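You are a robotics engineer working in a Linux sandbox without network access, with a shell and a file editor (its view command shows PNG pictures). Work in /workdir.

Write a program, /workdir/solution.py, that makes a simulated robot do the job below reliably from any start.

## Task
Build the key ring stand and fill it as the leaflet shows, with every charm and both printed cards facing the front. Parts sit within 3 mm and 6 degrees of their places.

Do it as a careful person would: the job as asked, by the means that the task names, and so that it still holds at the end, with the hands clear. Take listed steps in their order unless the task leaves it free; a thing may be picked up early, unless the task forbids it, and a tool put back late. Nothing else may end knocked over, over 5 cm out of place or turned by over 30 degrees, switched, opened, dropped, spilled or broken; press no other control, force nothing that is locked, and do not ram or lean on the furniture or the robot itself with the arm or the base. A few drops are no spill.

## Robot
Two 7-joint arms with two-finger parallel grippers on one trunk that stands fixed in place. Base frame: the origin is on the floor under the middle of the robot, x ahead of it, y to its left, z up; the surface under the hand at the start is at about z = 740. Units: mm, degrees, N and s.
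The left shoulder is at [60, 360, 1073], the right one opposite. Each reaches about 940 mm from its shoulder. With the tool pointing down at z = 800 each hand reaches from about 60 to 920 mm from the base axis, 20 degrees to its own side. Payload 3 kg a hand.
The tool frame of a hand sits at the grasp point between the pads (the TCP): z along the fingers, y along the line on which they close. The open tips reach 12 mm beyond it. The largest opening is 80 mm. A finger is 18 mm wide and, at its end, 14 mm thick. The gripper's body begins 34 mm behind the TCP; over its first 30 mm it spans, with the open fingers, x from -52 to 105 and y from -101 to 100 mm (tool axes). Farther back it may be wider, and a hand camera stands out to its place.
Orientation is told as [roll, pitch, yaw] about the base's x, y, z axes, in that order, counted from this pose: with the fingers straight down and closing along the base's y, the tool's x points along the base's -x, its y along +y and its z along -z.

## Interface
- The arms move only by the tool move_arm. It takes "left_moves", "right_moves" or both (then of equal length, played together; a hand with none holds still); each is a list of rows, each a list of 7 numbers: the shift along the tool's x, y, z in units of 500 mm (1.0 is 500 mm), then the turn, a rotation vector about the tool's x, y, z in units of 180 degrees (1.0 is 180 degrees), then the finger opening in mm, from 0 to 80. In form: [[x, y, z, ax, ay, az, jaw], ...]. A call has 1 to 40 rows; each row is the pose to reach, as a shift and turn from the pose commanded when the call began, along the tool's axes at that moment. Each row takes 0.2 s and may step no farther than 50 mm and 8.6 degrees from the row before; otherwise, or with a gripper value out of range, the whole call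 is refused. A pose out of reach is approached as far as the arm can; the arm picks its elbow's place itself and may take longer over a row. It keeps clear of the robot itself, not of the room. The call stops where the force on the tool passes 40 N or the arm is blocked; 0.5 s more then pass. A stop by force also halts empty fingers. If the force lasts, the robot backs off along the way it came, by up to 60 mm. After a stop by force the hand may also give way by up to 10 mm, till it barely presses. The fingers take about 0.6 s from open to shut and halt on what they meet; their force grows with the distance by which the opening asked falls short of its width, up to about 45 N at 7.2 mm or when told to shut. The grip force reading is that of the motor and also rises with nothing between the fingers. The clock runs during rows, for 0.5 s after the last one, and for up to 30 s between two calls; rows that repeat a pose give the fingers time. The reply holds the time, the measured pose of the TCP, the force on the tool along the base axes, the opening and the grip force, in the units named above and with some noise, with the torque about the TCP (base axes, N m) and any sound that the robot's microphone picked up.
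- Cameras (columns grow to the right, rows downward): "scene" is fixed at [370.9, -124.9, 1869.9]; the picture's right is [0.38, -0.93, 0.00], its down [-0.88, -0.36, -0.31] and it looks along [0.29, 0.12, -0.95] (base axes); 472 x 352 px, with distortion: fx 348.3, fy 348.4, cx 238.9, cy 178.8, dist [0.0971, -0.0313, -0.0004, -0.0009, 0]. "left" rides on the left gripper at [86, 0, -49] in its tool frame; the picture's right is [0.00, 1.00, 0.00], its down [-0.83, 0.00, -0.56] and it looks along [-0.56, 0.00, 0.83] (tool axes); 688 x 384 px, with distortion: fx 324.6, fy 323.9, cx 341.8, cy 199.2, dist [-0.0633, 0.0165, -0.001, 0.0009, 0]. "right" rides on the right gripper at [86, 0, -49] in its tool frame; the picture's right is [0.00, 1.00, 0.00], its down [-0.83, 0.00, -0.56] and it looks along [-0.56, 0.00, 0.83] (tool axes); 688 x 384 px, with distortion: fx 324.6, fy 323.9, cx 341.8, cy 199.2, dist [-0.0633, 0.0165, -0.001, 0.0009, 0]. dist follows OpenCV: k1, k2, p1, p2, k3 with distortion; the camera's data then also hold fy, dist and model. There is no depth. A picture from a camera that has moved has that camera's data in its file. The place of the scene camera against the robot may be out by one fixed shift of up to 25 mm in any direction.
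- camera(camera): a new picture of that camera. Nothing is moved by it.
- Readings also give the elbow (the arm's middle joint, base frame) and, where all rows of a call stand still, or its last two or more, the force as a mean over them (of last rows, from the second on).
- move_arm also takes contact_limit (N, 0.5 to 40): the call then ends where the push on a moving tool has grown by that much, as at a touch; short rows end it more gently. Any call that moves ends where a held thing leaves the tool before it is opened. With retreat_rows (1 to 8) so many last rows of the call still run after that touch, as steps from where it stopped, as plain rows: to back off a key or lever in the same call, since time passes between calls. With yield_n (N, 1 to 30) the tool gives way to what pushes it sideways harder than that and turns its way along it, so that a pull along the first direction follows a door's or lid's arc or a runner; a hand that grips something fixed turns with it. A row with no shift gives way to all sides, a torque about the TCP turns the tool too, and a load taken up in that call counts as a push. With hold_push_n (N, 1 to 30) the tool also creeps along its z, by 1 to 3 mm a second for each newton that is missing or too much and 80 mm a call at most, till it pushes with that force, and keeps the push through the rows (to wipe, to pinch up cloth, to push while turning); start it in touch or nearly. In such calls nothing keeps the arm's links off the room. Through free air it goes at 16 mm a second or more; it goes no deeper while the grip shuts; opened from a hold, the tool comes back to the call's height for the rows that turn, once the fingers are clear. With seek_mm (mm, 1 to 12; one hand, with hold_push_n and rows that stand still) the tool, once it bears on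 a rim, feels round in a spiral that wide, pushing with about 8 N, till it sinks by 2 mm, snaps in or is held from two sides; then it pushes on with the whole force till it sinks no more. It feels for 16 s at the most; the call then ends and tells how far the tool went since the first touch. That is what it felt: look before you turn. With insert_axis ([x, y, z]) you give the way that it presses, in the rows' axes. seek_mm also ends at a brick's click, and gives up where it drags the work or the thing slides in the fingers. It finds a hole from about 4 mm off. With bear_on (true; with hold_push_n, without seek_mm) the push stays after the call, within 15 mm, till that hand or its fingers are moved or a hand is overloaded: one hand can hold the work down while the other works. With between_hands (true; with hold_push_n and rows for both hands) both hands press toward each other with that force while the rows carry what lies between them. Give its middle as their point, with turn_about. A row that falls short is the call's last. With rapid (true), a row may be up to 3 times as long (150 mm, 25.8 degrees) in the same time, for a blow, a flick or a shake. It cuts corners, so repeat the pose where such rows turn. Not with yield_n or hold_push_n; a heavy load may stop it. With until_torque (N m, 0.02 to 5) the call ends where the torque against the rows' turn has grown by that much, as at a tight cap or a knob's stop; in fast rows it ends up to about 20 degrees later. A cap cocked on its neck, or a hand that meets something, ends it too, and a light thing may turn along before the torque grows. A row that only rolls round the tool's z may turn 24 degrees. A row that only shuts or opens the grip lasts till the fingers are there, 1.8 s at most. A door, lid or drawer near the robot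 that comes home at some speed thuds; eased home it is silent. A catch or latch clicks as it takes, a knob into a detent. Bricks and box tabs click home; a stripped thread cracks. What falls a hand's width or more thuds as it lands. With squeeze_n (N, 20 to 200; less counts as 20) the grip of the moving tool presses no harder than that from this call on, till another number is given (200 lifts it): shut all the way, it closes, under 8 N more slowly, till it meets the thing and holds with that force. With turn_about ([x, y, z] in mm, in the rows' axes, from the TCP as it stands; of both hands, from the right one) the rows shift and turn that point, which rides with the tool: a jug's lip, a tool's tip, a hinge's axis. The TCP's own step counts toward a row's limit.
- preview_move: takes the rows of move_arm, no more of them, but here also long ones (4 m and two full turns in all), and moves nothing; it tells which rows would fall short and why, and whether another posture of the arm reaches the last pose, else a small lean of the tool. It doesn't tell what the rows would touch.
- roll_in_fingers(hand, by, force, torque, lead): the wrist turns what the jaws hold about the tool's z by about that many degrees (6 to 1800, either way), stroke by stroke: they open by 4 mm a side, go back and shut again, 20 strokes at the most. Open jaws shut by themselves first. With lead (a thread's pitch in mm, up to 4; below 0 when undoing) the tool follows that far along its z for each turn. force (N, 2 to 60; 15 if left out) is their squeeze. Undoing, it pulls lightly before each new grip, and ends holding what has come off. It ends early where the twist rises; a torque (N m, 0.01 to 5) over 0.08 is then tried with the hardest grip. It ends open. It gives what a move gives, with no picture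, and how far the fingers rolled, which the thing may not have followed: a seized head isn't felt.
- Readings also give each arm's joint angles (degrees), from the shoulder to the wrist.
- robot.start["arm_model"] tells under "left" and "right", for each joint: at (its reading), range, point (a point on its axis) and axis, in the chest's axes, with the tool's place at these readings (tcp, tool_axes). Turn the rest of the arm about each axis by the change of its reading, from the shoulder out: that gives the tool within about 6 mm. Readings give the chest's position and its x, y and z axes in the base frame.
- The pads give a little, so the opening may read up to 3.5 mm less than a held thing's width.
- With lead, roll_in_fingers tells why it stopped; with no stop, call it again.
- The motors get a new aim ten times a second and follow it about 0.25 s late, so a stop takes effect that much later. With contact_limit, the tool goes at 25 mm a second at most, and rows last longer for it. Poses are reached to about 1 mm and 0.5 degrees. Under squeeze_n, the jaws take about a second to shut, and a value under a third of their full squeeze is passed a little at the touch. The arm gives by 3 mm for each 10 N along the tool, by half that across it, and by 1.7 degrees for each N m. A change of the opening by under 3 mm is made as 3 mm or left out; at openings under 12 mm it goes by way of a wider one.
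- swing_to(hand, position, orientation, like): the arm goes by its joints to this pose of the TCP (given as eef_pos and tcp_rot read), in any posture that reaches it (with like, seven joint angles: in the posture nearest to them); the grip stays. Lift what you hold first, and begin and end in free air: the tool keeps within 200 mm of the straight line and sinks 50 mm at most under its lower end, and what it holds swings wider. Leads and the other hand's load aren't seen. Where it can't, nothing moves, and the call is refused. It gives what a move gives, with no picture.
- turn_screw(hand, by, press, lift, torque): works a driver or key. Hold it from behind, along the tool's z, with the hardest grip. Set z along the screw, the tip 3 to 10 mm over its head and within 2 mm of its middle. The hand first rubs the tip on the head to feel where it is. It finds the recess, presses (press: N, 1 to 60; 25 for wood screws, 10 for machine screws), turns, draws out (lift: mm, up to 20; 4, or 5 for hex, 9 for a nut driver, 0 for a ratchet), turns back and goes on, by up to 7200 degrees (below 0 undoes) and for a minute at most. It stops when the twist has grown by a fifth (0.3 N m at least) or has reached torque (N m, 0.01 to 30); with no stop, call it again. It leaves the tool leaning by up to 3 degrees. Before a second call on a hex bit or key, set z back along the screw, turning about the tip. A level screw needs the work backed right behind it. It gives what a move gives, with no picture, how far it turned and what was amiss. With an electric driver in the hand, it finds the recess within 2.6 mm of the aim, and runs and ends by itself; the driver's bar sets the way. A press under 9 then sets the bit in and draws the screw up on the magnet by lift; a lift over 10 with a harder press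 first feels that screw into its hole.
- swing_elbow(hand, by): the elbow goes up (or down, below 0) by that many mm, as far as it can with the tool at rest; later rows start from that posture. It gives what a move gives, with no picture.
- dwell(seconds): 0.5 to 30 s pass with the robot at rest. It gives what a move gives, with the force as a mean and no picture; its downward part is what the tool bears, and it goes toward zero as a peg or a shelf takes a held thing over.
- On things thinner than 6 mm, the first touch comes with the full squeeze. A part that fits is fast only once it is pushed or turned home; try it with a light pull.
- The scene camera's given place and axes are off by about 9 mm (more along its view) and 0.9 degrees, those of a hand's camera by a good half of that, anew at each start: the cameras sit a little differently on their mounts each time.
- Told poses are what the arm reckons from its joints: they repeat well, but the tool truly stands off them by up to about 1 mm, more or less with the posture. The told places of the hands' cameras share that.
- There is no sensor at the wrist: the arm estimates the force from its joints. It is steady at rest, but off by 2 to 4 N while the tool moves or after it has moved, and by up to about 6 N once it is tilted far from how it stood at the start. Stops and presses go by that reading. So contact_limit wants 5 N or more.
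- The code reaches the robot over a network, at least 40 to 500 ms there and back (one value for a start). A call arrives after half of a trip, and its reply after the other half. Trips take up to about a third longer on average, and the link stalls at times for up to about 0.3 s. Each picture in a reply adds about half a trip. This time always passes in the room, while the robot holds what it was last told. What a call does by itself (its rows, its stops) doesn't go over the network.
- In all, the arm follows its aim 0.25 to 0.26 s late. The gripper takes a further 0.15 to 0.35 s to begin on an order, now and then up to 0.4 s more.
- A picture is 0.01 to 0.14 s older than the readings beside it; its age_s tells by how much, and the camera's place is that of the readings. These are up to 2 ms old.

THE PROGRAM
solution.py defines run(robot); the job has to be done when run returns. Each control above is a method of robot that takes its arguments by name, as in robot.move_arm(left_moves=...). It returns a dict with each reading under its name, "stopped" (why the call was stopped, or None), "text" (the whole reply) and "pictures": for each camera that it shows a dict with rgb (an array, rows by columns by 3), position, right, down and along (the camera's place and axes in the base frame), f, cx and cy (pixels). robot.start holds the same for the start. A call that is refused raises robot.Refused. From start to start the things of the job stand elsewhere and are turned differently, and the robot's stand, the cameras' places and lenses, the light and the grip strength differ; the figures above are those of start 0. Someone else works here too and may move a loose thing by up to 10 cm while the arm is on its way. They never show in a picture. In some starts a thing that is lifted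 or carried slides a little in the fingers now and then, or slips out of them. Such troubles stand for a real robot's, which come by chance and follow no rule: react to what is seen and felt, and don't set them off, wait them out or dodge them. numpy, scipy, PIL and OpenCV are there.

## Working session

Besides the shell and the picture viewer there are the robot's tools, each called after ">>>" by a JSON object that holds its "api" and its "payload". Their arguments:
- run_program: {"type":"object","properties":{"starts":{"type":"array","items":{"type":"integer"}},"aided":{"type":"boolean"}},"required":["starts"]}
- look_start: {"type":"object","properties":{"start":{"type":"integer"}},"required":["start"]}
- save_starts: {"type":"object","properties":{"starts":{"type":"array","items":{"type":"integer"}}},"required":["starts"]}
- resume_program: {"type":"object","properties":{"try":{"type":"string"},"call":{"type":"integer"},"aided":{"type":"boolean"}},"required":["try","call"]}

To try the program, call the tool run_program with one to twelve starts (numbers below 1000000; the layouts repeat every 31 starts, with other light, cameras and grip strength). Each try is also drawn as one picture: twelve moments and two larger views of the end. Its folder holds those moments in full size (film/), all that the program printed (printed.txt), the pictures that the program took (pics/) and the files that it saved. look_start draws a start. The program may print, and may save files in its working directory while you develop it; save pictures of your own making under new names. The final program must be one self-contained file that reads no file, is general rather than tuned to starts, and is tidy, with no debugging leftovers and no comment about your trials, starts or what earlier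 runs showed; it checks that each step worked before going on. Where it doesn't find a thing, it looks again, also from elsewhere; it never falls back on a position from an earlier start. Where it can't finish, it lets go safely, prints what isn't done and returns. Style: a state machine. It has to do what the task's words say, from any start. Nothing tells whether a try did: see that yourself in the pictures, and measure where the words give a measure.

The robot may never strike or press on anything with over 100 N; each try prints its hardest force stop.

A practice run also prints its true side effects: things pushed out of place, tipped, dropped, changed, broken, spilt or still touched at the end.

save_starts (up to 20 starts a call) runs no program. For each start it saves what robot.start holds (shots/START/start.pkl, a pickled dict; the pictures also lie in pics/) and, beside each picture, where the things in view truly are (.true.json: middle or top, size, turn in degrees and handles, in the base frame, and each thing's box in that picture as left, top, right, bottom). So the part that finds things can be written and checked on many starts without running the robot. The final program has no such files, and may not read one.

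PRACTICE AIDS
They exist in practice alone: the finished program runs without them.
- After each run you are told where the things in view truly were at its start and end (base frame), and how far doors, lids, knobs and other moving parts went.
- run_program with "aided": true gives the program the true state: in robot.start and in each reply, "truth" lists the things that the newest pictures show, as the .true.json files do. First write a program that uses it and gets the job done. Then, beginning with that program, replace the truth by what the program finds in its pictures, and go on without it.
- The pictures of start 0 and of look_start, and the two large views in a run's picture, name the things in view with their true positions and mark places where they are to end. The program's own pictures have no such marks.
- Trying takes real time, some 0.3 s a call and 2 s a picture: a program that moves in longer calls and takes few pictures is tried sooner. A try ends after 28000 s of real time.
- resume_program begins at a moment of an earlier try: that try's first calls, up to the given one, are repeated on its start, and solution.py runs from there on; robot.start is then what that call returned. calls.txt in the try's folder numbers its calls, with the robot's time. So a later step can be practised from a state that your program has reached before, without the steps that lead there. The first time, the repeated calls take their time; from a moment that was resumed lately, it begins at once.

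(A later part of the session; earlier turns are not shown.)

View /workdir/v/insp.png

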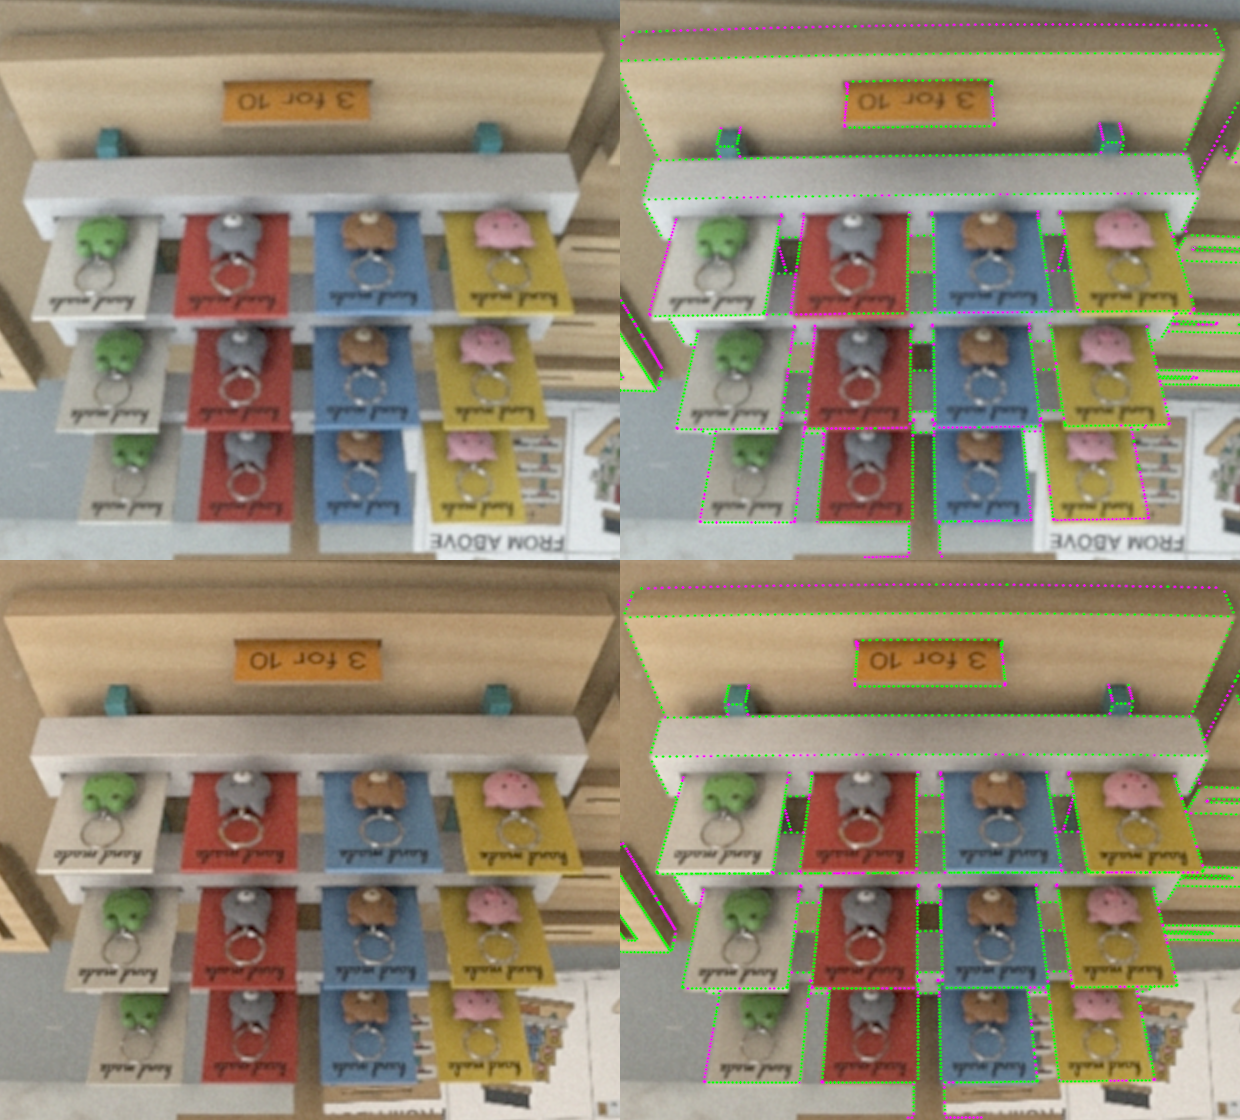

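```bash
cd /workdir && wc -l src/* && cat src/a_geometry.py src/b_kit.py
```

```text
  146 src/a_geometry.py
   85 src/b_kit.py
  172 src/c_vision.py
  147 src/d_search.py
  130 src/e_arms.py
  247 src/f_plans.py
  522 src/g_job.py
 1449 total
"""Builds the key ring stand and fills it in the order of the leaflet.

The hand cameras are calibrated on the kit, and every part is measured by fitting its edges just
before it is taken and just before it is set in. Units: mm, degrees; poses are 4 x 4 matrices.
"""
import itertools
from dataclasses import dataclass
from enum import Enum

import cv2
import numpy as np
from scipy.ndimage import gaussian_filter1d
from scipy.optimize import linear_sum_assignment
from scipy.spatial.transform import Rotation


# ------------------------------------------------------------------------------------ geometry

def pose(x=0.0, y=0.0, z=0.0, roll=0.0, pitch=0.0, yaw=0.0):
    matrix = np.eye(4)
    matrix[:3, :3] = Rotation.from_euler("xyz", [roll, pitch, yaw], degrees=True).as_matrix()
    matrix[:3, 3] = x, y, z
    return matrix


def from_vector(vector):
    """The pose made of a shift and a rotation vector."""
    matrix = pose(*vector[:3])
    matrix[:3, :3] = Rotation.from_rotvec(vector[3:], degrees=True).as_matrix()
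    return matrix


def to_vector(matrix):
    return np.r_[matrix[:3, 3], Rotation.from_matrix(matrix[:3, :3]).as_rotvec(degrees=True)]


inv = np.linalg.inv
ENDLESS = 1e6
DOWNWARD = np.diag([-1.0, 1.0, -1.0, 1.0])


def tool(x=0.0, y=0.0, z=0.0, roll=0.0, pitch=0.0, yaw=0.0):
    """A pose of the tool, counted from fingers straight down."""
    return pose(x, y, z, roll, pitch, yaw) @ DOWNWARD


def raised(matrix, by):
    return pose(z=by) @ matrix


def apply(matrix, points):
    return points @ matrix[:3, :3].T + matrix[:3, 3]


def heading(matrix):
    return np.degrees(np.arctan2(matrix[1, 0], matrix[0, 0]))


def wrapped(angle):
    return (angle + 180) % 360 - 180


def unit(vectors):
    return vectors / (np.linalg.norm(vectors, axis=-1, keepdims=True) + 1e-12)


def box(x, y, z):
    """Low and high corner of a box; a single number is a half width about zero."""
    return np.array([(-span, span) if np.isscalar(span) else span for span in (x, y, z)], float).T


class Solids:
    """A set of boxes in the base frame, for tests of sight and of clearance."""

    def __init__(self, placed_boxes):
        frames = np.array([frame for frame, boxes in placed_boxes for _ in boxes]).reshape(-1, 4, 4)
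        corners = np.array([b for _, boxes in placed_boxes for b in boxes]).reshape(-1, 2, 3)
        self.axes = frames[:, :3, :3]
        self.half = (corners[:, 1] - corners[:, 0]) / 2
        self.centre = np.einsum("nij,nj->ni", self.axes, corners.mean(1)) + frames[:, :3, 3]

    def hide(self, points, eye):
        """Which of the points cannot be seen from the eye."""
        start = np.einsum("nji,nj->ni", self.axes, eye - self.centre)
        rays = np.einsum("nji,pj->pni", self.axes, points - eye, optimize=True) + 1e-9
        middle, spread = -start / rays, self.half / np.abs(rays)
        enter, leave = (middle - spread).max(2), (middle + spread).min(2)
        return ((enter < leave) & (enter < 1) & (enter > 0)).any(1)

    def clearances(self, other):
        """For each box a lower bound of its distance from the other set; below zero in overlap."""
        offset = other.centre[None] - self.centre[:, None]
        turn = np.abs(np.einsum("aji,bjk->abik", self.axes, other.axes, optimize=True))
        mine = (np.abs(np.einsum("aji,abj->abi", self.axes, offset)) - self.half[:, None]
                - np.einsum("abik,bk->abi", turn, other.half))
        theirs = (np.abs(np.einsum("bji,abj->abi", other.axes, offset)) - other.half[None]
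                  - np.einsum("abik,ai->abk", turn, self.half))
        heights = [(np.abs(solids.axes[:, 2]) * solids.half).sum(1) for solids in (self, other)]
        vertical = np.abs(offset[..., 2]) - np.add.outer(*heights)
        return np.max([mine.max(2), theirs.max(2), vertical], axis=0).min(1, initial=np.inf)


class Shape:
    """A rigid thing made of boxes less holes, with points strung along its sharp edges.

    Holes open at its top, some by way of a wider mouth. Lumps take up room and block the view.
    Neither mouths nor lumps have edges worth measuring.
    """

    def __init__(self, boxes, holes=(), mouths=(), lumps=(), spacing=3.0):
        self.boxes, self.hollows, self.bulk = list(boxes), [*holes, *mouths], [*boxes, *lumps]
        strands = [self._strand(corners, axis, ends, spacing, is_hole)
                   for group, is_hole in ((boxes, False), (holes, True))
                   for corners in group for axis in range(3)
                   for ends in itertools.product((0, 1), repeat=2)]
        self.points, self.along, self.normals, self.widths = map(np.concatenate, zip(*strands))
        self.strand = np.repeat(np.arange(len(strands)), [len(strand[0]) for strand in strands])
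        self.lookouts = self.points + 0.1 * self.normals.sum(1)
        self.lookouts[self.widths[:, 0] == ENDLESS, 2] = max(high[2] for _, high in boxes) + 0.1

    def contains(self, points):
        def within(group):
            return sum((((points > low) & (points < high)).all(-1) for low, high in group), False)
        return (within(self.boxes) > 0) & (within(self.hollows) == 0)

    def _strand(self, corners, axis, ends, spacing, is_hole):
        """Points of one box edge, its direction, and the normals and widths of its two faces."""
        across = [k for k in range(3) if k != axis]
        low, high = corners[:, axis]
        count = max(3, int((high - low) / spacing))
        points = np.zeros((count, 3))
        points[:, axis] = low + (np.arange(count) + 1) / (count + 1) * (high - low)
        points[:, across] = corners[ends, across]
        sides = np.array(list(itertools.product((-1, 1), repeat=2)))[:, :, None] * np.eye(3)[across]
        filled = self.contains(points[:, None] + 0.05 * sides.sum(1))
        sharp = filled.sum(1) == 1
        points, inward = points[sharp], sides[filled[sharp].argmax(1)]
        widths = np.full((len(points), 2), ENDLESS)
        if not is_hole:
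            steps = np.arange(0.25, 40, 0.5)[:, None]
            for face in (0, 1):
                line = (points + 0.05 * inward[:, face])[:, None] + steps * inward[:, None, 1 - face]
                widths[:, face] = 0.5 * np.cumprod(self.contains(line), axis=1).sum(1)
        return points, np.tile(np.eye(3)[axis], (len(points), 1)), -inward, widths


# ------------------------------------------------------------------------------------- the kit
# The frame of the stand lies in the middle of the base's top, x to the back and y to the left.
# A part has its origin where it meets the rim of its seat; a rail has it on its top.

BOARD_Z, BOARD_DEPTH = 749.0, 325.0
DECK_Z = BOARD_Z + 20          # top of the base and of the parts holder
SEAT_DEPTH = 12.0              # of every slot and hole
STEPS = ((-48.0, 14.0), (0.0, 42.0), (48.0, 70.0))     # x and height, from the front
COLUMNS = {"yellow": 85.5, "blue": 28.5, "red": -28.5, "white": -85.5}
CARD_COLOURS = {"yellow": (0.50, 0.41, 0.09), "blue": (0.21, 0.33, 0.46),
                "red": (0.66, 0.18, 0.16), "white": (0.36, 0.34, 0.30)}
RACK_ROWS = (-112.5, -37.5, 37.5, 112.5)
RACK_COLUMNS = (-96.0, -32.0, 32.0, 96.0)


def slot(x, y, across, along, heights=(-SEAT_DEPTH, 0)):
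    return box((x - across / 2, x + across / 2), (y - along / 2, y + along / 2), heights)


BASE = Shape([box(102, 125, (-20, 0))],
             [slot(0, 85, 81, 10), slot(0, -85, 81, 10), slot(82, 0, 17, 17), slot(-88, 0, 3.2, 61.5)])
BASE_FEET = np.array(list(itertools.product((-82.0, 82.0), (-105.0, 105.0), [-20.0])))
SIDE = Shape([box(40, 4.5, (-SEAT_DEPTH, 0))]
             + [box((max(x - 24, -68), min(x + 24, 68)), 4.5, (0, top)) for x, top in STEPS]
             + [box((x - 6, x + 6), 4.5, (top, top + 7)) for x, top in STEPS]
             + [box((x - 4, x + 4), 2.5, (top + 7, top + 9)) for x, top in STEPS], spacing=2.0)
POST = Shape([box(8, 8, (-10, 158)), box(8, 68, (158, 176))], [slot(0, 0, 2.8, 131, (164, 174.5))],
             [slot(0, 0, 5.4, 134, (174.5, 176))], lumps=[box(6, 6, (-SEAT_DEPTH, -10))], spacing=2.0)
RAIL = Shape([box(13, 120, (-24, 0))], [slot(0, y, 2.8, 47, (-SEAT_DEPTH, -1.5)) for y in COLUMNS.values()],
             [slot(0, y, 5.2, 50, (-1.5, 0)) for y in COLUMNS.values()])
SIGN = Shape([box(1, 65, (-SEAT_DEPTH, 44))], spacing=2.0)
PRICE_CARD = Shape([box(1, 30, (-SEAT_DEPTH, 26))], spacing=2.0)
KEY_RING = Shape([box(1, 23, (-SEAT_DEPTH, 54))], spacing=2.0,
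                 lumps=[box((-10, -1), 11, (4, 26)), box((-4, -1), 9, (26, 41))])
HOLDER = Shape([box(60, 115, (-20, 0))], [slot(0, 90, 81, 10), slot(0, 20, 81, 10), slot(0, -60, 17, 17)])
RACK_SLOTS = [(RACK_ROWS[3], 50, 131.5), (RACK_ROWS[3], -85, 61.5),
              *((x, y, 47.5) for x in RACK_ROWS[:3] for y in RACK_COLUMNS)]
RACK = Shape([box((x - 11, x + 11), 128, (-19, 0)) for x in RACK_ROWS] + [box(112.5, 128, (-19, -13))],
             [slot(x, y, 3.2, length, (-10, 0)) for x, y, length in RACK_SLOTS])


def tipped(lean):
    """Tips a part forward about its foot."""
    return pose(z=-SEAT_DEPTH, pitch=-lean) @ pose(z=SEAT_DEPTH)


class Part:
    """A thing that lies loose (no carrier), sits in another thing, or is held by an arm."""

    def __init__(self, name, shape, local, carrier=None, lean=0.0):
        self.name, self.shape = name, shape
        self.put(local, carrier, lean)

    def put(self, local, carrier, lean=0.0):
        """lean is how far the part tips forward in its slot until the fingers right it."""
        self.local, self.carrier, self.lean = local @ tipped(lean), carrier, lean

    @property
    def upright(self):
        return self.pose @ tipped(-self.lean)

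    @property
    def pose(self):
        return self.local if self.carrier is None else self.carrier.pose @ self.local

    def rides_on(self, other):
        carrier = self.carrier
        return self is other or carrier is other or (isinstance(carrier, Part) and carrier.rides_on(other))

    @property
    def root(self):
        return self.carrier.root if isinstance(self.carrier, Part) else self


def hand_boxes(gap):
    """The room that a hand takes up, in its tool frame."""
    half = gap / 2
    fingers = [box(width, sorted((side * half, side * (half + thickness))), height)
               for side in (-1, 1)
               for width, thickness, height in ((9, 14, (-7, 12)), (10.5, 20, (-19, -7)), (10.5, 24, (-34, -19)))]
    return [*fingers, box(19, 101, (-107, -34)), box((-52, -30), 17, (-80, -44)),
            box((76, 106), 14, (-80, -49)), box((19, 91), 9, (-100, -62)),
            box(44, 44, (-260, -108)), box(26, (-90, 101), (-150, -107))]
```

```bash
cd /workdir && cat src/g_job.py
```

```text
# --------------------------------------------------------------------------- the state machine

LOOSE = [3, 3, 0.7, 0.15, 0.15, 1.0]             # doubts: mm along and degrees about x, y, z
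ON_AN_EDGE = [2, 3, 1, 0.5, 2, 1]
IN_SEAT = [0.8, 0.8, 0.5, 0.3, 0.5, 0.3]
ASKEW = [1.5, 1.5, 3, 2, 2, 1]
IN_FINGERS = [0.6, 0.3, 0.6, 0.15, 0.3, 0.15]
SLID = [4, 0.3, 4, 0.15, 3, 0.15]
CAMERA = [4, 4, 8, 0.5, 0.5, 0.5]
WELL_SEEN, IN_PLACE = 0.65, 0.78                 # share of the edges that a good fit meets from afar and near by
MOST_SETBACKS, MOST_DRAGS = 12, 10
EMPTY = 0.25                                     # opening of shut fingers that hold nothing


class State(Enum):
    SURVEY = "survey"
    CHOOSE = "choose"
    TAKE = "take"
    DRAG = "drag"
    HOIST = "hoist"
    SET_IN = "set_in"
    CHECK = "check"
    RETREAT = "retreat"
    SEARCH = "search"
    RECOVER = "recover"
    INSPECT = "inspect"
    FINISH = "finish"


def angle_between(first, second):
    return np.linalg.norm(to_vector(inv(first) @ second)[3:])


def tilt(matrix):
    return np.degrees(np.arccos(np.clip(matrix[2, 2], -1, 1)))


def resting_height(part):
    return BOARD_Z - min(low[2] for low, _ in part.shape.bulk)


def levelled(part, place=None):
    """The pose of a part that stands flat on the board at this place, or at its own."""
    place = part.pose if place is None else place
    return pose(*place[:2, 3], resting_height(part), yaw=heading(place))


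def distance_between(first, second):
    return np.linalg.norm((first - second)[:3, 3])


class Job:
    """Each state is a method that does one step and names the next state."""

    def __init__(self, robot):
        self.arms = self.left, self.right = Arm(robot, "left"), Arm(robot, "right")
        self.refusal = robot.Refused
        self.parts, self.stages, self.seats = [], [], []
        self.missing, self.just_found, self.failed = [], [], []
        self.rack_drawn = False
        self.base = self.rack = self.site = self.plan = None
        self.setbacks = self.drags = 0

    def run(self):
        state = State.SURVEY
        while state is not None:
            try:
                state = getattr(self, state.value)()
            except (Trouble, self.refusal) as trouble:
                state = self.after_trouble(state, trouble)

    def after_trouble(self, state, trouble):
        """A held part gets a second try and is then put back; an empty hand draws back and plans anew."""
        print(f"{state.value}: {trouble}")
        self.setbacks += 1
        if state is State.FINISH:
            return None
        if state is State.SURVEY:
            return State.SURVEY if self.setbacks < 4 else State.FINISH
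        if state in (State.CHOOSE, State.INSPECT, State.RECOVER):
            return State.FINISH
        plan = self.plan
        if state is State.CHECK:
            return State.CHECK if self.setbacks <= MOST_SETBACKS else State.FINISH
        if not self.held_by(plan.arm):
            self.failed.append(plan.key)
            return State.CHOOSE if state is State.RETREAT else State.RETREAT
        if plan.arm.gap < EMPTY:
            return State.RECOVER
        plan.attempts += 1
        if plan.attempts == 2:
            self.failed.append(plan.key)
            plan.seat = plan.origin
        return State.SET_IN if plan.attempts < 5 else State.FINISH

    # ---- getting about

    def travel(self, arm, goal, jaw=None):
        """Brings the arm to the goal, with the other one out of its way."""
        holding = self.held_by(arm) is not None
        for other in self.arms:
            if other is not arm or (abs(arm.joints[2]) > 33 and not holding):
                self.park(other)
        arm.move(*plan_route(arm, self.parts, goal, arm.gap if holding else max(arm.gap, jaw or 0)), jaw=jaw)

    def park(self, arm):
        if distance_between(arm.aim, arm.rest) > 20:
            arm.move(*plan_route(arm, self.parts, tool(640, 240 * arm.sign, 1060), arm.gap))
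            arm.swing_to_rest()

    def held_by(self, arm):
        return next((part for part in self.parts if part.carrier is arm.grasp), None)

    def family(self, part):
        return [other for other in self.parts if other.rides_on(part)]

    # ---- measuring

    def add(self, *arguments, **named):
        self.parts.append(Part(*arguments, **named))
        return self.parts[-1]

    def measure(self, picture, root):
        """Fits a loose thing and what stands on it anew; tells whether it is still about where it was."""
        before = root.local
        if root.shape is RAIL and tilt(before) > 4:
            doubt = ON_AN_EDGE
        else:
            doubt, root.local = LOOSE, levelled(root)
        fit([picture], self.parts, {root: doubt})
        enough = IN_PLACE - (0.15 if root in self.just_found else 0)
        self.just_found = []
        if support([picture], self.parts, self.family(root), play=1.0) >= enough:
            return True
        root.local = before
        self.missing = [part for part in self.loose() if part.shape is root.shape]
        return False

    def loose(self):
        """The things on the board that are still needed."""
        return [part for part in self.parts
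                if part.carrier is None and (part.shape in (BASE, RAIL) or len(self.family(part)) > 1)]

    def refit(self, picture, part, near, far):
        """Fits a part that has some play; it counts as far from where it was only if that is plain to see."""
        before, results = part.local, []
        seen = self.family(part) if part.shape is None else [part]
        for doubt, search, favour in ((near, False, 0), (far, True, -0.15)):
            part.local = before
            fit([picture], self.parts, {part: doubt}, search=search)
            results.append((support([picture], self.parts, seen) + favour, part.local))
        quality, part.local = max(results, key=lambda result: result[0])
        return quality

    def seen_pose(self, picture, part):
        """Where one picture shows a part that stands in a seat, and how well."""
        nominal = part.local
        quality = self.refit(picture, part, IN_SEAT, ASKEW)
        seen, part.local = part.pose, nominal
        return seen, quality

    def locate(self, pictures, part, region, last_known=False):
        """Searches the region for a missing thing, perhaps at its last place first; tells whether it was found."""
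        others = [other.pose for other in self.parts if other.shape is part.shape and other not in self.missing]
        before = part.local

        def free(place):
            return not any((np.abs((inv(other) @ place)[:2, 3]) < (20, 200)).all() for other in others)

        def trials():
            if last_known:
                yield levelled(part), IN_PLACE
            for guess in candidates(pictures, PATTERNS[part.shape], region, 5):
                yield guess, WELL_SEEN

        for guess, enough in trials():
            if free(guess) and settle(pictures, self.parts, part, guess) >= enough and free(part.pose):
                self.missing.remove(part)
                return True
        part.local = before
        return False

    # ---- states

    def survey(self):
        """Looks over the table, calibrates both cameras on the kit, and finds every part."""
        pictures = {arm: [] for arm in self.arms}
        shift = (0, 35, -35)[self.setbacks % 3]
        for x, aside, z, yaw in ((540, 270, 1040, 0), (690, 175, 1010, 50), (690, 175, 1010, -20),
                                 (690, 175, 1010, -90), (690, 175, 1010, -160)):
            paths = {}
            for arm in self.arms:
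                goal, arm.jaw = tool(x + shift, aside * arm.sign - 25, z - shift / 2, yaw=yaw * arm.sign), 14
                paths[arm] = arm.path((goal, FAST)) + [goal]
            drive(paths)
            for arm in self.arms:
                pictures[arm].append(arm.look())
        self.parts = []
        self.base = self.add("base", BASE, np.eye(4))
        guess = candidates(sum(pictures.values(), []), PATTERNS[BASE], TABLE, 1)[0]
        for arm in self.arms:
            self.base.local = guess
            fit(pictures[arm], self.parts, {self.base: [4, 4, 0.3, 0.05, 0.05, 1.5]}, CAMERA)
        if settle(pictures[self.right], self.parts, self.base, self.base.local) < WELL_SEEN:
            raise Trouble("the base is not to be seen")
        self.find_kit(pictures)
        for arm in self.arms:
            roots = {part: LOOSE for part in self.parts if part.carrier is None and part.shape is not RAIL}
            for root in roots:
                root.local = levelled(root)
            if overhang(self.rack, [self.base.pose])[0] > 16:
                roots[self.base] = ASKEW
            fit(pictures[arm], self.parts, roots, CAMERA, search=False)
        self.tell_colours(pictures[self.left])
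        self.left.wall = self.rack.pose[1, 3] + RACK_TO_WALL
        self.site = building_site(self.base, self.rack, self.parts, self.left)
        self.stages = leaflet(self.base)
        self.seats = sum(self.stages, [])
        return State.CHOOSE

    def find_kit(self, pictures):
        holder = self.add("parts holder", HOLDER, np.eye(4))
        for y in (90, 20):
            self.add("side", SIDE, pose(0, y), holder)
        self.add("post", POST, pose(0, -60, yaw=90), holder)
        self.rack = self.add("card rack", RACK, np.eye(4))
        cards = [("sign", SIGN, 0), ("price card", PRICE_CARD, 0)] + 12 * [("key ring", KEY_RING, CARD_LEAN)]
        for (name, shape, lean), (x, y, _) in zip(cards, RACK_SLOTS):
            self.add(name, shape, pose(x, y, 2), self.rack, lean)
        self.missing = [holder, self.rack, *(self.add("rail", RAIL, np.eye(4)) for _ in STEPS)]
        for part in list(self.missing):
            order = self.arms if part is self.rack else self.arms[::-1]
            if not any(self.locate(pictures[arm], part, TABLE) for arm in order):
                raise Trouble(f"the {part.name} is not to be seen")

    def tell_colours(self, pictures):
        """Names each key ring after the colour of its card; there are three of each."""
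        rings = [part for part in self.parts if part.shape is KEY_RING]
        colours = [face_colour(pictures, self.parts, ring) for ring in rings]
        if any(colour is None for colour in colours):
            raise Trouble("not every key ring is to be seen")
        names = [name for name in CARD_COLOURS for _ in STEPS]
        misfit = np.linalg.norm(np.array(colours)[:, None] - [CARD_COLOURS[name] for name in names], axis=2)
        for ring, index in zip(rings, linear_sum_assignment(misfit ** 2)[1]):
            ring.name = names[index]

    def due(self):
        """The empty seats of the first stage that has any."""
        empty = ([seat for seat in stage if seat.part is None] for stage in self.stages)
        return next(filter(None, empty), [])

    def choose(self):
        """Picks the next errand."""
        due = self.due()
        if not due:
            return State.INSPECT
        if self.setbacks > MOST_SETBACKS:
            return State.FINISH
        if self.base_is_caught():
            due = [min(due, key=lambda seat: seat.pose[0, 3] if seat.wants == "side" else np.inf)]
        self.plan = self.plan_for_base(4, 10) if len(self.family(self.base)) == 2 else None
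        for name in dict.fromkeys(seat.wants for seat in due):
            self.plan = self.plan or self.plan_for([seat for seat in due if seat.wants == name])
        self.plan = self.plan or self.plan_for_base(2.5, 6) or self.plan_for_rack(due[0])
        if self.plan is None:
            raise Trouble(f"no way to put in the {due[0].label}")
        return State.TAKE

    def base_is_caught(self):
        return overhang(self.rack, [self.base.pose])[0] > 16 and self.base.pose[0, 3] < self.site[0] - 12

    def plan_for_base(self, degrees, distance):
        """With a side or a rail for a handle, the base is turned to face the robot and drawn near."""
        (x, y), yaw = self.base.pose[:2, 3], heading(self.base.pose)
        if self.drags >= MOST_DRAGS or (abs(yaw) < degrees and np.linalg.norm(self.site - (x, y)) < distance):
            return None
        self.drags += 1
        ways = ([level_way((x, y, yaw), (x + 40, y, yaw))] if self.base_is_caught() else
                ways_to_site(self.base, self.rack, self.parts, self.site))
        handles = [part for part in self.family(self.base) if part.shape in (SIDE, RAIL)]
        return plan_drag(self.arms, self.parts, handles, ways)

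    def offered_for(self, seat):
        """The parts that could go into a seat; one that waits in the stand for a new grip comes first."""
        seated = [other.part for other in self.seats]
        offered = [part for part in self.parts if part.name == seat.wants and part not in seated]
        return [part for part in offered if part.root is self.base] or offered

    def plan_for(self, seats):
        offered, halfway = self.offered_for(seats[0]), seats[0].by_way_of
        plan = plan_transfer(self.arms, self.parts, offered, seats, self.failed)
        if plan is None and halfway is not None and offered[0].root is not self.base:
            plan = plan_transfer(self.arms, self.parts, offered, [halfway], self.failed)
        return plan

    def plan_for_rack(self, seat):
        """A rack with a card that is out of reach is drawn a little nearer by a card in its middle."""
        if self.rack_drawn or self.offered_for(seat)[0].root is not self.rack:
            return None
        self.rack_drawn = True
        x, y = self.rack.pose[:2, 3]
        yaw = heading(self.rack.pose)
        cards = sorted(self.family(self.rack)[1:], key=lambda card: abs(card.local[1, 3]) + card.local[0, 3] / 10)
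        return plan_drag(self.arms, self.parts, cards[:2], [level_way((x, y, yaw), (x - 35, y, yaw))])

    def take(self):
        """Looks at the part from close by, grips it and, unless it is a handle, lifts it out."""
        plan = self.plan
        arm, part, handling = plan.arm, plan.part, plan.handling
        planned = plan.taking
        self.travel(arm, backed_off(planned, 30), jaw=plan.opening)
        picture = arm.look()
        if not self.measure(picture, part.root):
            return State.SEARCH
        if distance_between(plan.taking, planned) > 5 or angle_between(plan.taking, planned) > 3:
            return State.CHOOSE
        target = plan.taking
        firm = part if part.shape in (SIDE, POST, RAIL) else part.carrier
        if firm.carrier is not None:
            target = self.seen_pose(picture, firm)[0] @ inv(firm.pose) @ target
        arm.move((backed_off(target, 20), CAREFUL), (target, SLOW))
        arm.move(jaw=0)
        if not -2.0 < arm.gap - handling.thickness < 0.7 or arm.gap < EMPTY:
            raise Trouble(f"the fingers did not close on the {part.name}")
        if plan.drag:
            return State.HOIST if part.root is self.base and self.base_is_caught() else State.DRAG
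        local = inv(plan.grip)
        local[[0, 2], 3] += (inv(arm.pose) @ target)[[0, 2], 3]
        arm.grasp.local = np.eye(4)
        plan.origin = self.place_of(part)
        part.put(local, arm.grasp)
        arm.move((raised(target, SEAT_DEPTH + HOVER), SLOW))
        return State.SET_IN

    def place_of(self, part):
        """A seat that stands for the place where a part is now."""
        label = f"{part.name} in its former place"
        if part.carrier is None:
            return Seat(label, part.name, levelled(part))
        return Seat(label, part.name, part.local @ tipped(-part.lean), Seat(label, "", None, part=part.carrier))

    def drag(self):
        """Slides a carrier over the board by the part that stands in it, a stretch at a time."""
        arm, carrier, way = self.plan.arm, self.plan.part.root, self.plan.drag
        square, gap = inv(levelled(carrier)) @ arm.aim, arm.gap
        hold, twisted = raised(square, 2), False
        while way and arm.gap < gap + 10:
            count = 2 if twisted else 4
            place, way = way[:count][-1], way[count:]
            if arm.margin(place @ hold) < 0:
                break
            arm.move((place @ hold, SLOW))
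            carrier.local = place
            if twisted or arm.gap > gap + 0.6:
                self.follow_twist(arm, carrier, square, arm.gap - gap)
                hold, twisted = inv(carrier.pose) @ arm.aim, arm.gap > gap + 0.6
            if np.linalg.norm(arm.force[:2]) > 12:
                break
        return self.end_drag(arm, carrier)

    def hoist(self):
        """Feet that hang over the board's edge would catch on it: the handle, canted in its slot, lifts them."""
        arm, start = self.plan.arm, self.plan.arm.aim
        foot = pose(*self.plan.part.pose[:3, 3]) @ pose(z=-SEAT_DEPTH / 2)
        canted = foot @ pose(pitch=7.5) @ inv(foot) @ start
        shift = self.plan.drag[-1] @ inv(self.base.pose)
        arm.move((canted, CREEP), (raised(canted, 5), CREEP), (shift @ raised(canted, 5), SLOW), (shift @ start, CREEP))
        self.base.local = self.plan.drag[-1]
        return self.end_drag(arm, self.base)

    def end_drag(self, arm, carrier):
        self.let_go(arm)
        if self.measure(arm.look(), carrier):
            return State.CHOOSE
        self.missing = self.loose()
        return State.SEARCH

    def follow_twist(self, arm, carrier, hold, pried):
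        """A dragged thing lags behind by as much as it pries the fingers open; a picture tells which way."""
        picture, results = arm.look(), []
        for way in (1, -1):
            carrier.local = levelled(carrier, arm.pose @ pose(yaw=way * (1.5 + 3.1 * max(pried, 0))) @ inv(hold))
            fit([picture], self.parts, {carrier: [4, 4, 1, 0.5, 0.5, 2]})
            results.append((support([picture], self.parts, [carrier], play=1.0), carrier.local))
        carrier.local = levelled(carrier, max(results, key=lambda result: result[0])[1])

    def let_go(self, arm):
        arm.move(jaw=max(self.plan.opening, min(arm.gap + 5, 80)))
        arm.move((backed_off(arm.aim, 30), CAREFUL))

    def set_in(self):
        """Carries the held part over its seat, measures both, feels the part in and lets it go."""
        arm, part, seat = self.plan.arm, self.plan.part, self.plan.seat
        host, before = seat.host and seat.host.part, seat.pose
        self.travel(arm, raised(seat.pose @ inv(arm.grasp.local @ part.local), seat.depth + HOVER))
        picture = arm.look()
        if host and not self.measure(picture, host.root):
            return State.SEARCH
        if distance_between(seat.pose, before) > 5:
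            return State.SET_IN
        target = self.seen_pose(picture, host)[0] @ seat.local if host and host.carrier else seat.pose
        self.refit(picture, arm.grasp, IN_FINGERS, SLID)
        if not self.feel_in(arm, target @ inv(arm.grasp.local @ part.local), seat):
            raise Trouble(f"the {seat.label} does not go in")
        part.put(seat.local, host, CARD_LEAN if part.shape is KEY_RING else 0)
        self.let_go(arm)
        return State.CHECK

    def feel_in(self, arm, goal, seat):
        """Lowers the part a little past the rim, circles there until it sinks, and pushes it home."""
        def height():
            return arm.pose[2, 3] - goal[2, 3]

        arm.move((raised(goal, seat.depth + 2.5), SLOW))
        aim = pose(*(arm.aim - arm.pose)[:2, 3] / 2) @ goal
        pressing = raised(aim, seat.depth - 5.5)
        arm.move((pressing, CREEP))
        for radius in self.plan.handling.circles:
            if seat.depth - 3.8 < height() < seat.depth + 2:
                drive({arm: [pose(yaw=angle) @ pose(radius) @ pose(yaw=-angle) @ pressing
                             for angle in range(0, 361, 45)] + [pressing]})
        if height() <= seat.depth - 3.8:
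            for push in (2.5, 6) if not seat.drop else (-seat.drop,):
                arm.move((raised(aim, -push), CREEP))
                if height() < 2:
                    break
            if height() < max(seat.drop + 2, seat.depth / 2):
                arm.move((raised(aim, height() - 0.3), SLOW))
                return True
        arm.move((raised(aim, seat.depth + HOVER), SLOW))
        return False

    def check(self):
        """Makes sure from a picture, and from the front if that leaves a doubt, that the part sits in its seat."""
        arm, part, seat = self.plan.arm, self.plan.part, self.plan.seat
        if seat is self.plan.origin:
            return State.CHOOSE
        if not (self.sits(arm.look(), part) or self.sits(self.front_view(arm), part)):
            return State.RECOVER
        if any(seat is due for due in self.due()):
            seat.part = part
            print(f"{seat.label} is in")
        return State.CHOOSE

    def front_view(self, arm):
        self.travel(arm, arm.within_reach(levelled(self.base) @ tool(-170, 0, 230, pitch=-25)))
        return arm.look()

    def sits(self, picture, part):
        self.measure(picture, self.base)
        found, quality = self.seen_pose(picture, part)
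        return quality > 0.4 and distance_between(found, part.pose) < 4 and angle_between(found, part.pose) < 7

    def retreat(self):
        """Takes an empty hand back from whatever it met."""
        self.let_go(self.plan.arm)
        return State.CHOOSE

    def search(self):
        """Looks for things that are no longer where they were, first near those places, then all over."""
        pictures, sought = [], list(self.missing)
        holding = self.plan.arm if self.held_by(self.plan.arm) else None
        for attempt, (back, aside, yaw) in enumerate(((50, 0, 0), (0, 60, -90), (120, 120, -45), (120, -120, 0))):
            seen_from = []
            for x, y in sorted((part.pose[:2, 3] for part in self.missing), key=lambda place: place[1]):
                if all(abs(y - other) > 150 for other in seen_from):
                    seen_from.append(y)
                    arm = holding or (self.left if y > -100 else self.right)
                    view = tool(x - back, y + aside * arm.sign, 1080 if holding else 1030, yaw=yaw * arm.sign)
                    self.travel(arm, arm.within_reach(view))
                    pictures.append(arm.look())
            for part in list(self.missing):
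                near = np.clip(part.pose[:2, 3] + [[-130], [130]], *TABLE)
                self.locate(pictures, part, near if attempt < 2 else TABLE, last_known=True)
            if not self.missing:
                self.just_found = sought
                return State.SET_IN if holding else State.CHOOSE
        raise Trouble(f"the {self.missing[0].name} is not to be found")

    def recover(self):
        arm, part = self.plan.arm, self.plan.part
        x, y = arm.pose[:2, 3]
        self.parts.remove(part)
        for yaw in (0, -90):
            self.travel(arm, arm.within_reach(tool(x - 40, y, 1030, yaw=yaw * arm.sign)), jaw=14)
            arm.look()
        print("LOST", part.name)
        if part.shape in (SIDE, POST, RAIL):
            return State.FINISH
        self.due()[0].part = part
        return State.CHOOSE

    def inspect(self):
        picture = self.front_view(self.left)
        self.measure(picture, self.base)
        for seat in self.seats:
            if seat.part in self.parts:
                found, quality = self.seen_pose(picture, seat.part)
                print("INSPECT", seat.label, to_vector(inv(seat.part.pose) @ found).round(1), round(quality, 2))
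        return State.FINISH

    def set_down(self, arm, part):
        """Lowers a part that will go in nowhere until it touches at its former place, and lets it go."""
        origin = self.plan.origin
        touching = raised(origin.pose @ inv(arm.grasp.local @ part.local), origin.depth if origin.host else 0)
        self.travel(arm, raised(touching, HOVER))
        arm.move((touching, CREEP))
        self.parts.remove(part)
        self.let_go(arm)

    def finish(self):
        for arm in self.arms:
            part = self.held_by(arm)
            if part:
                self.set_down(arm, part)
            self.park(arm)
        undone = [seat.label for seat in self.seats if seat.part is None]
        print("not done: " + ", ".join(undone) if undone or not self.seats else "the stand is built and filled")


def run(robot):
    Job(robot).run()
```

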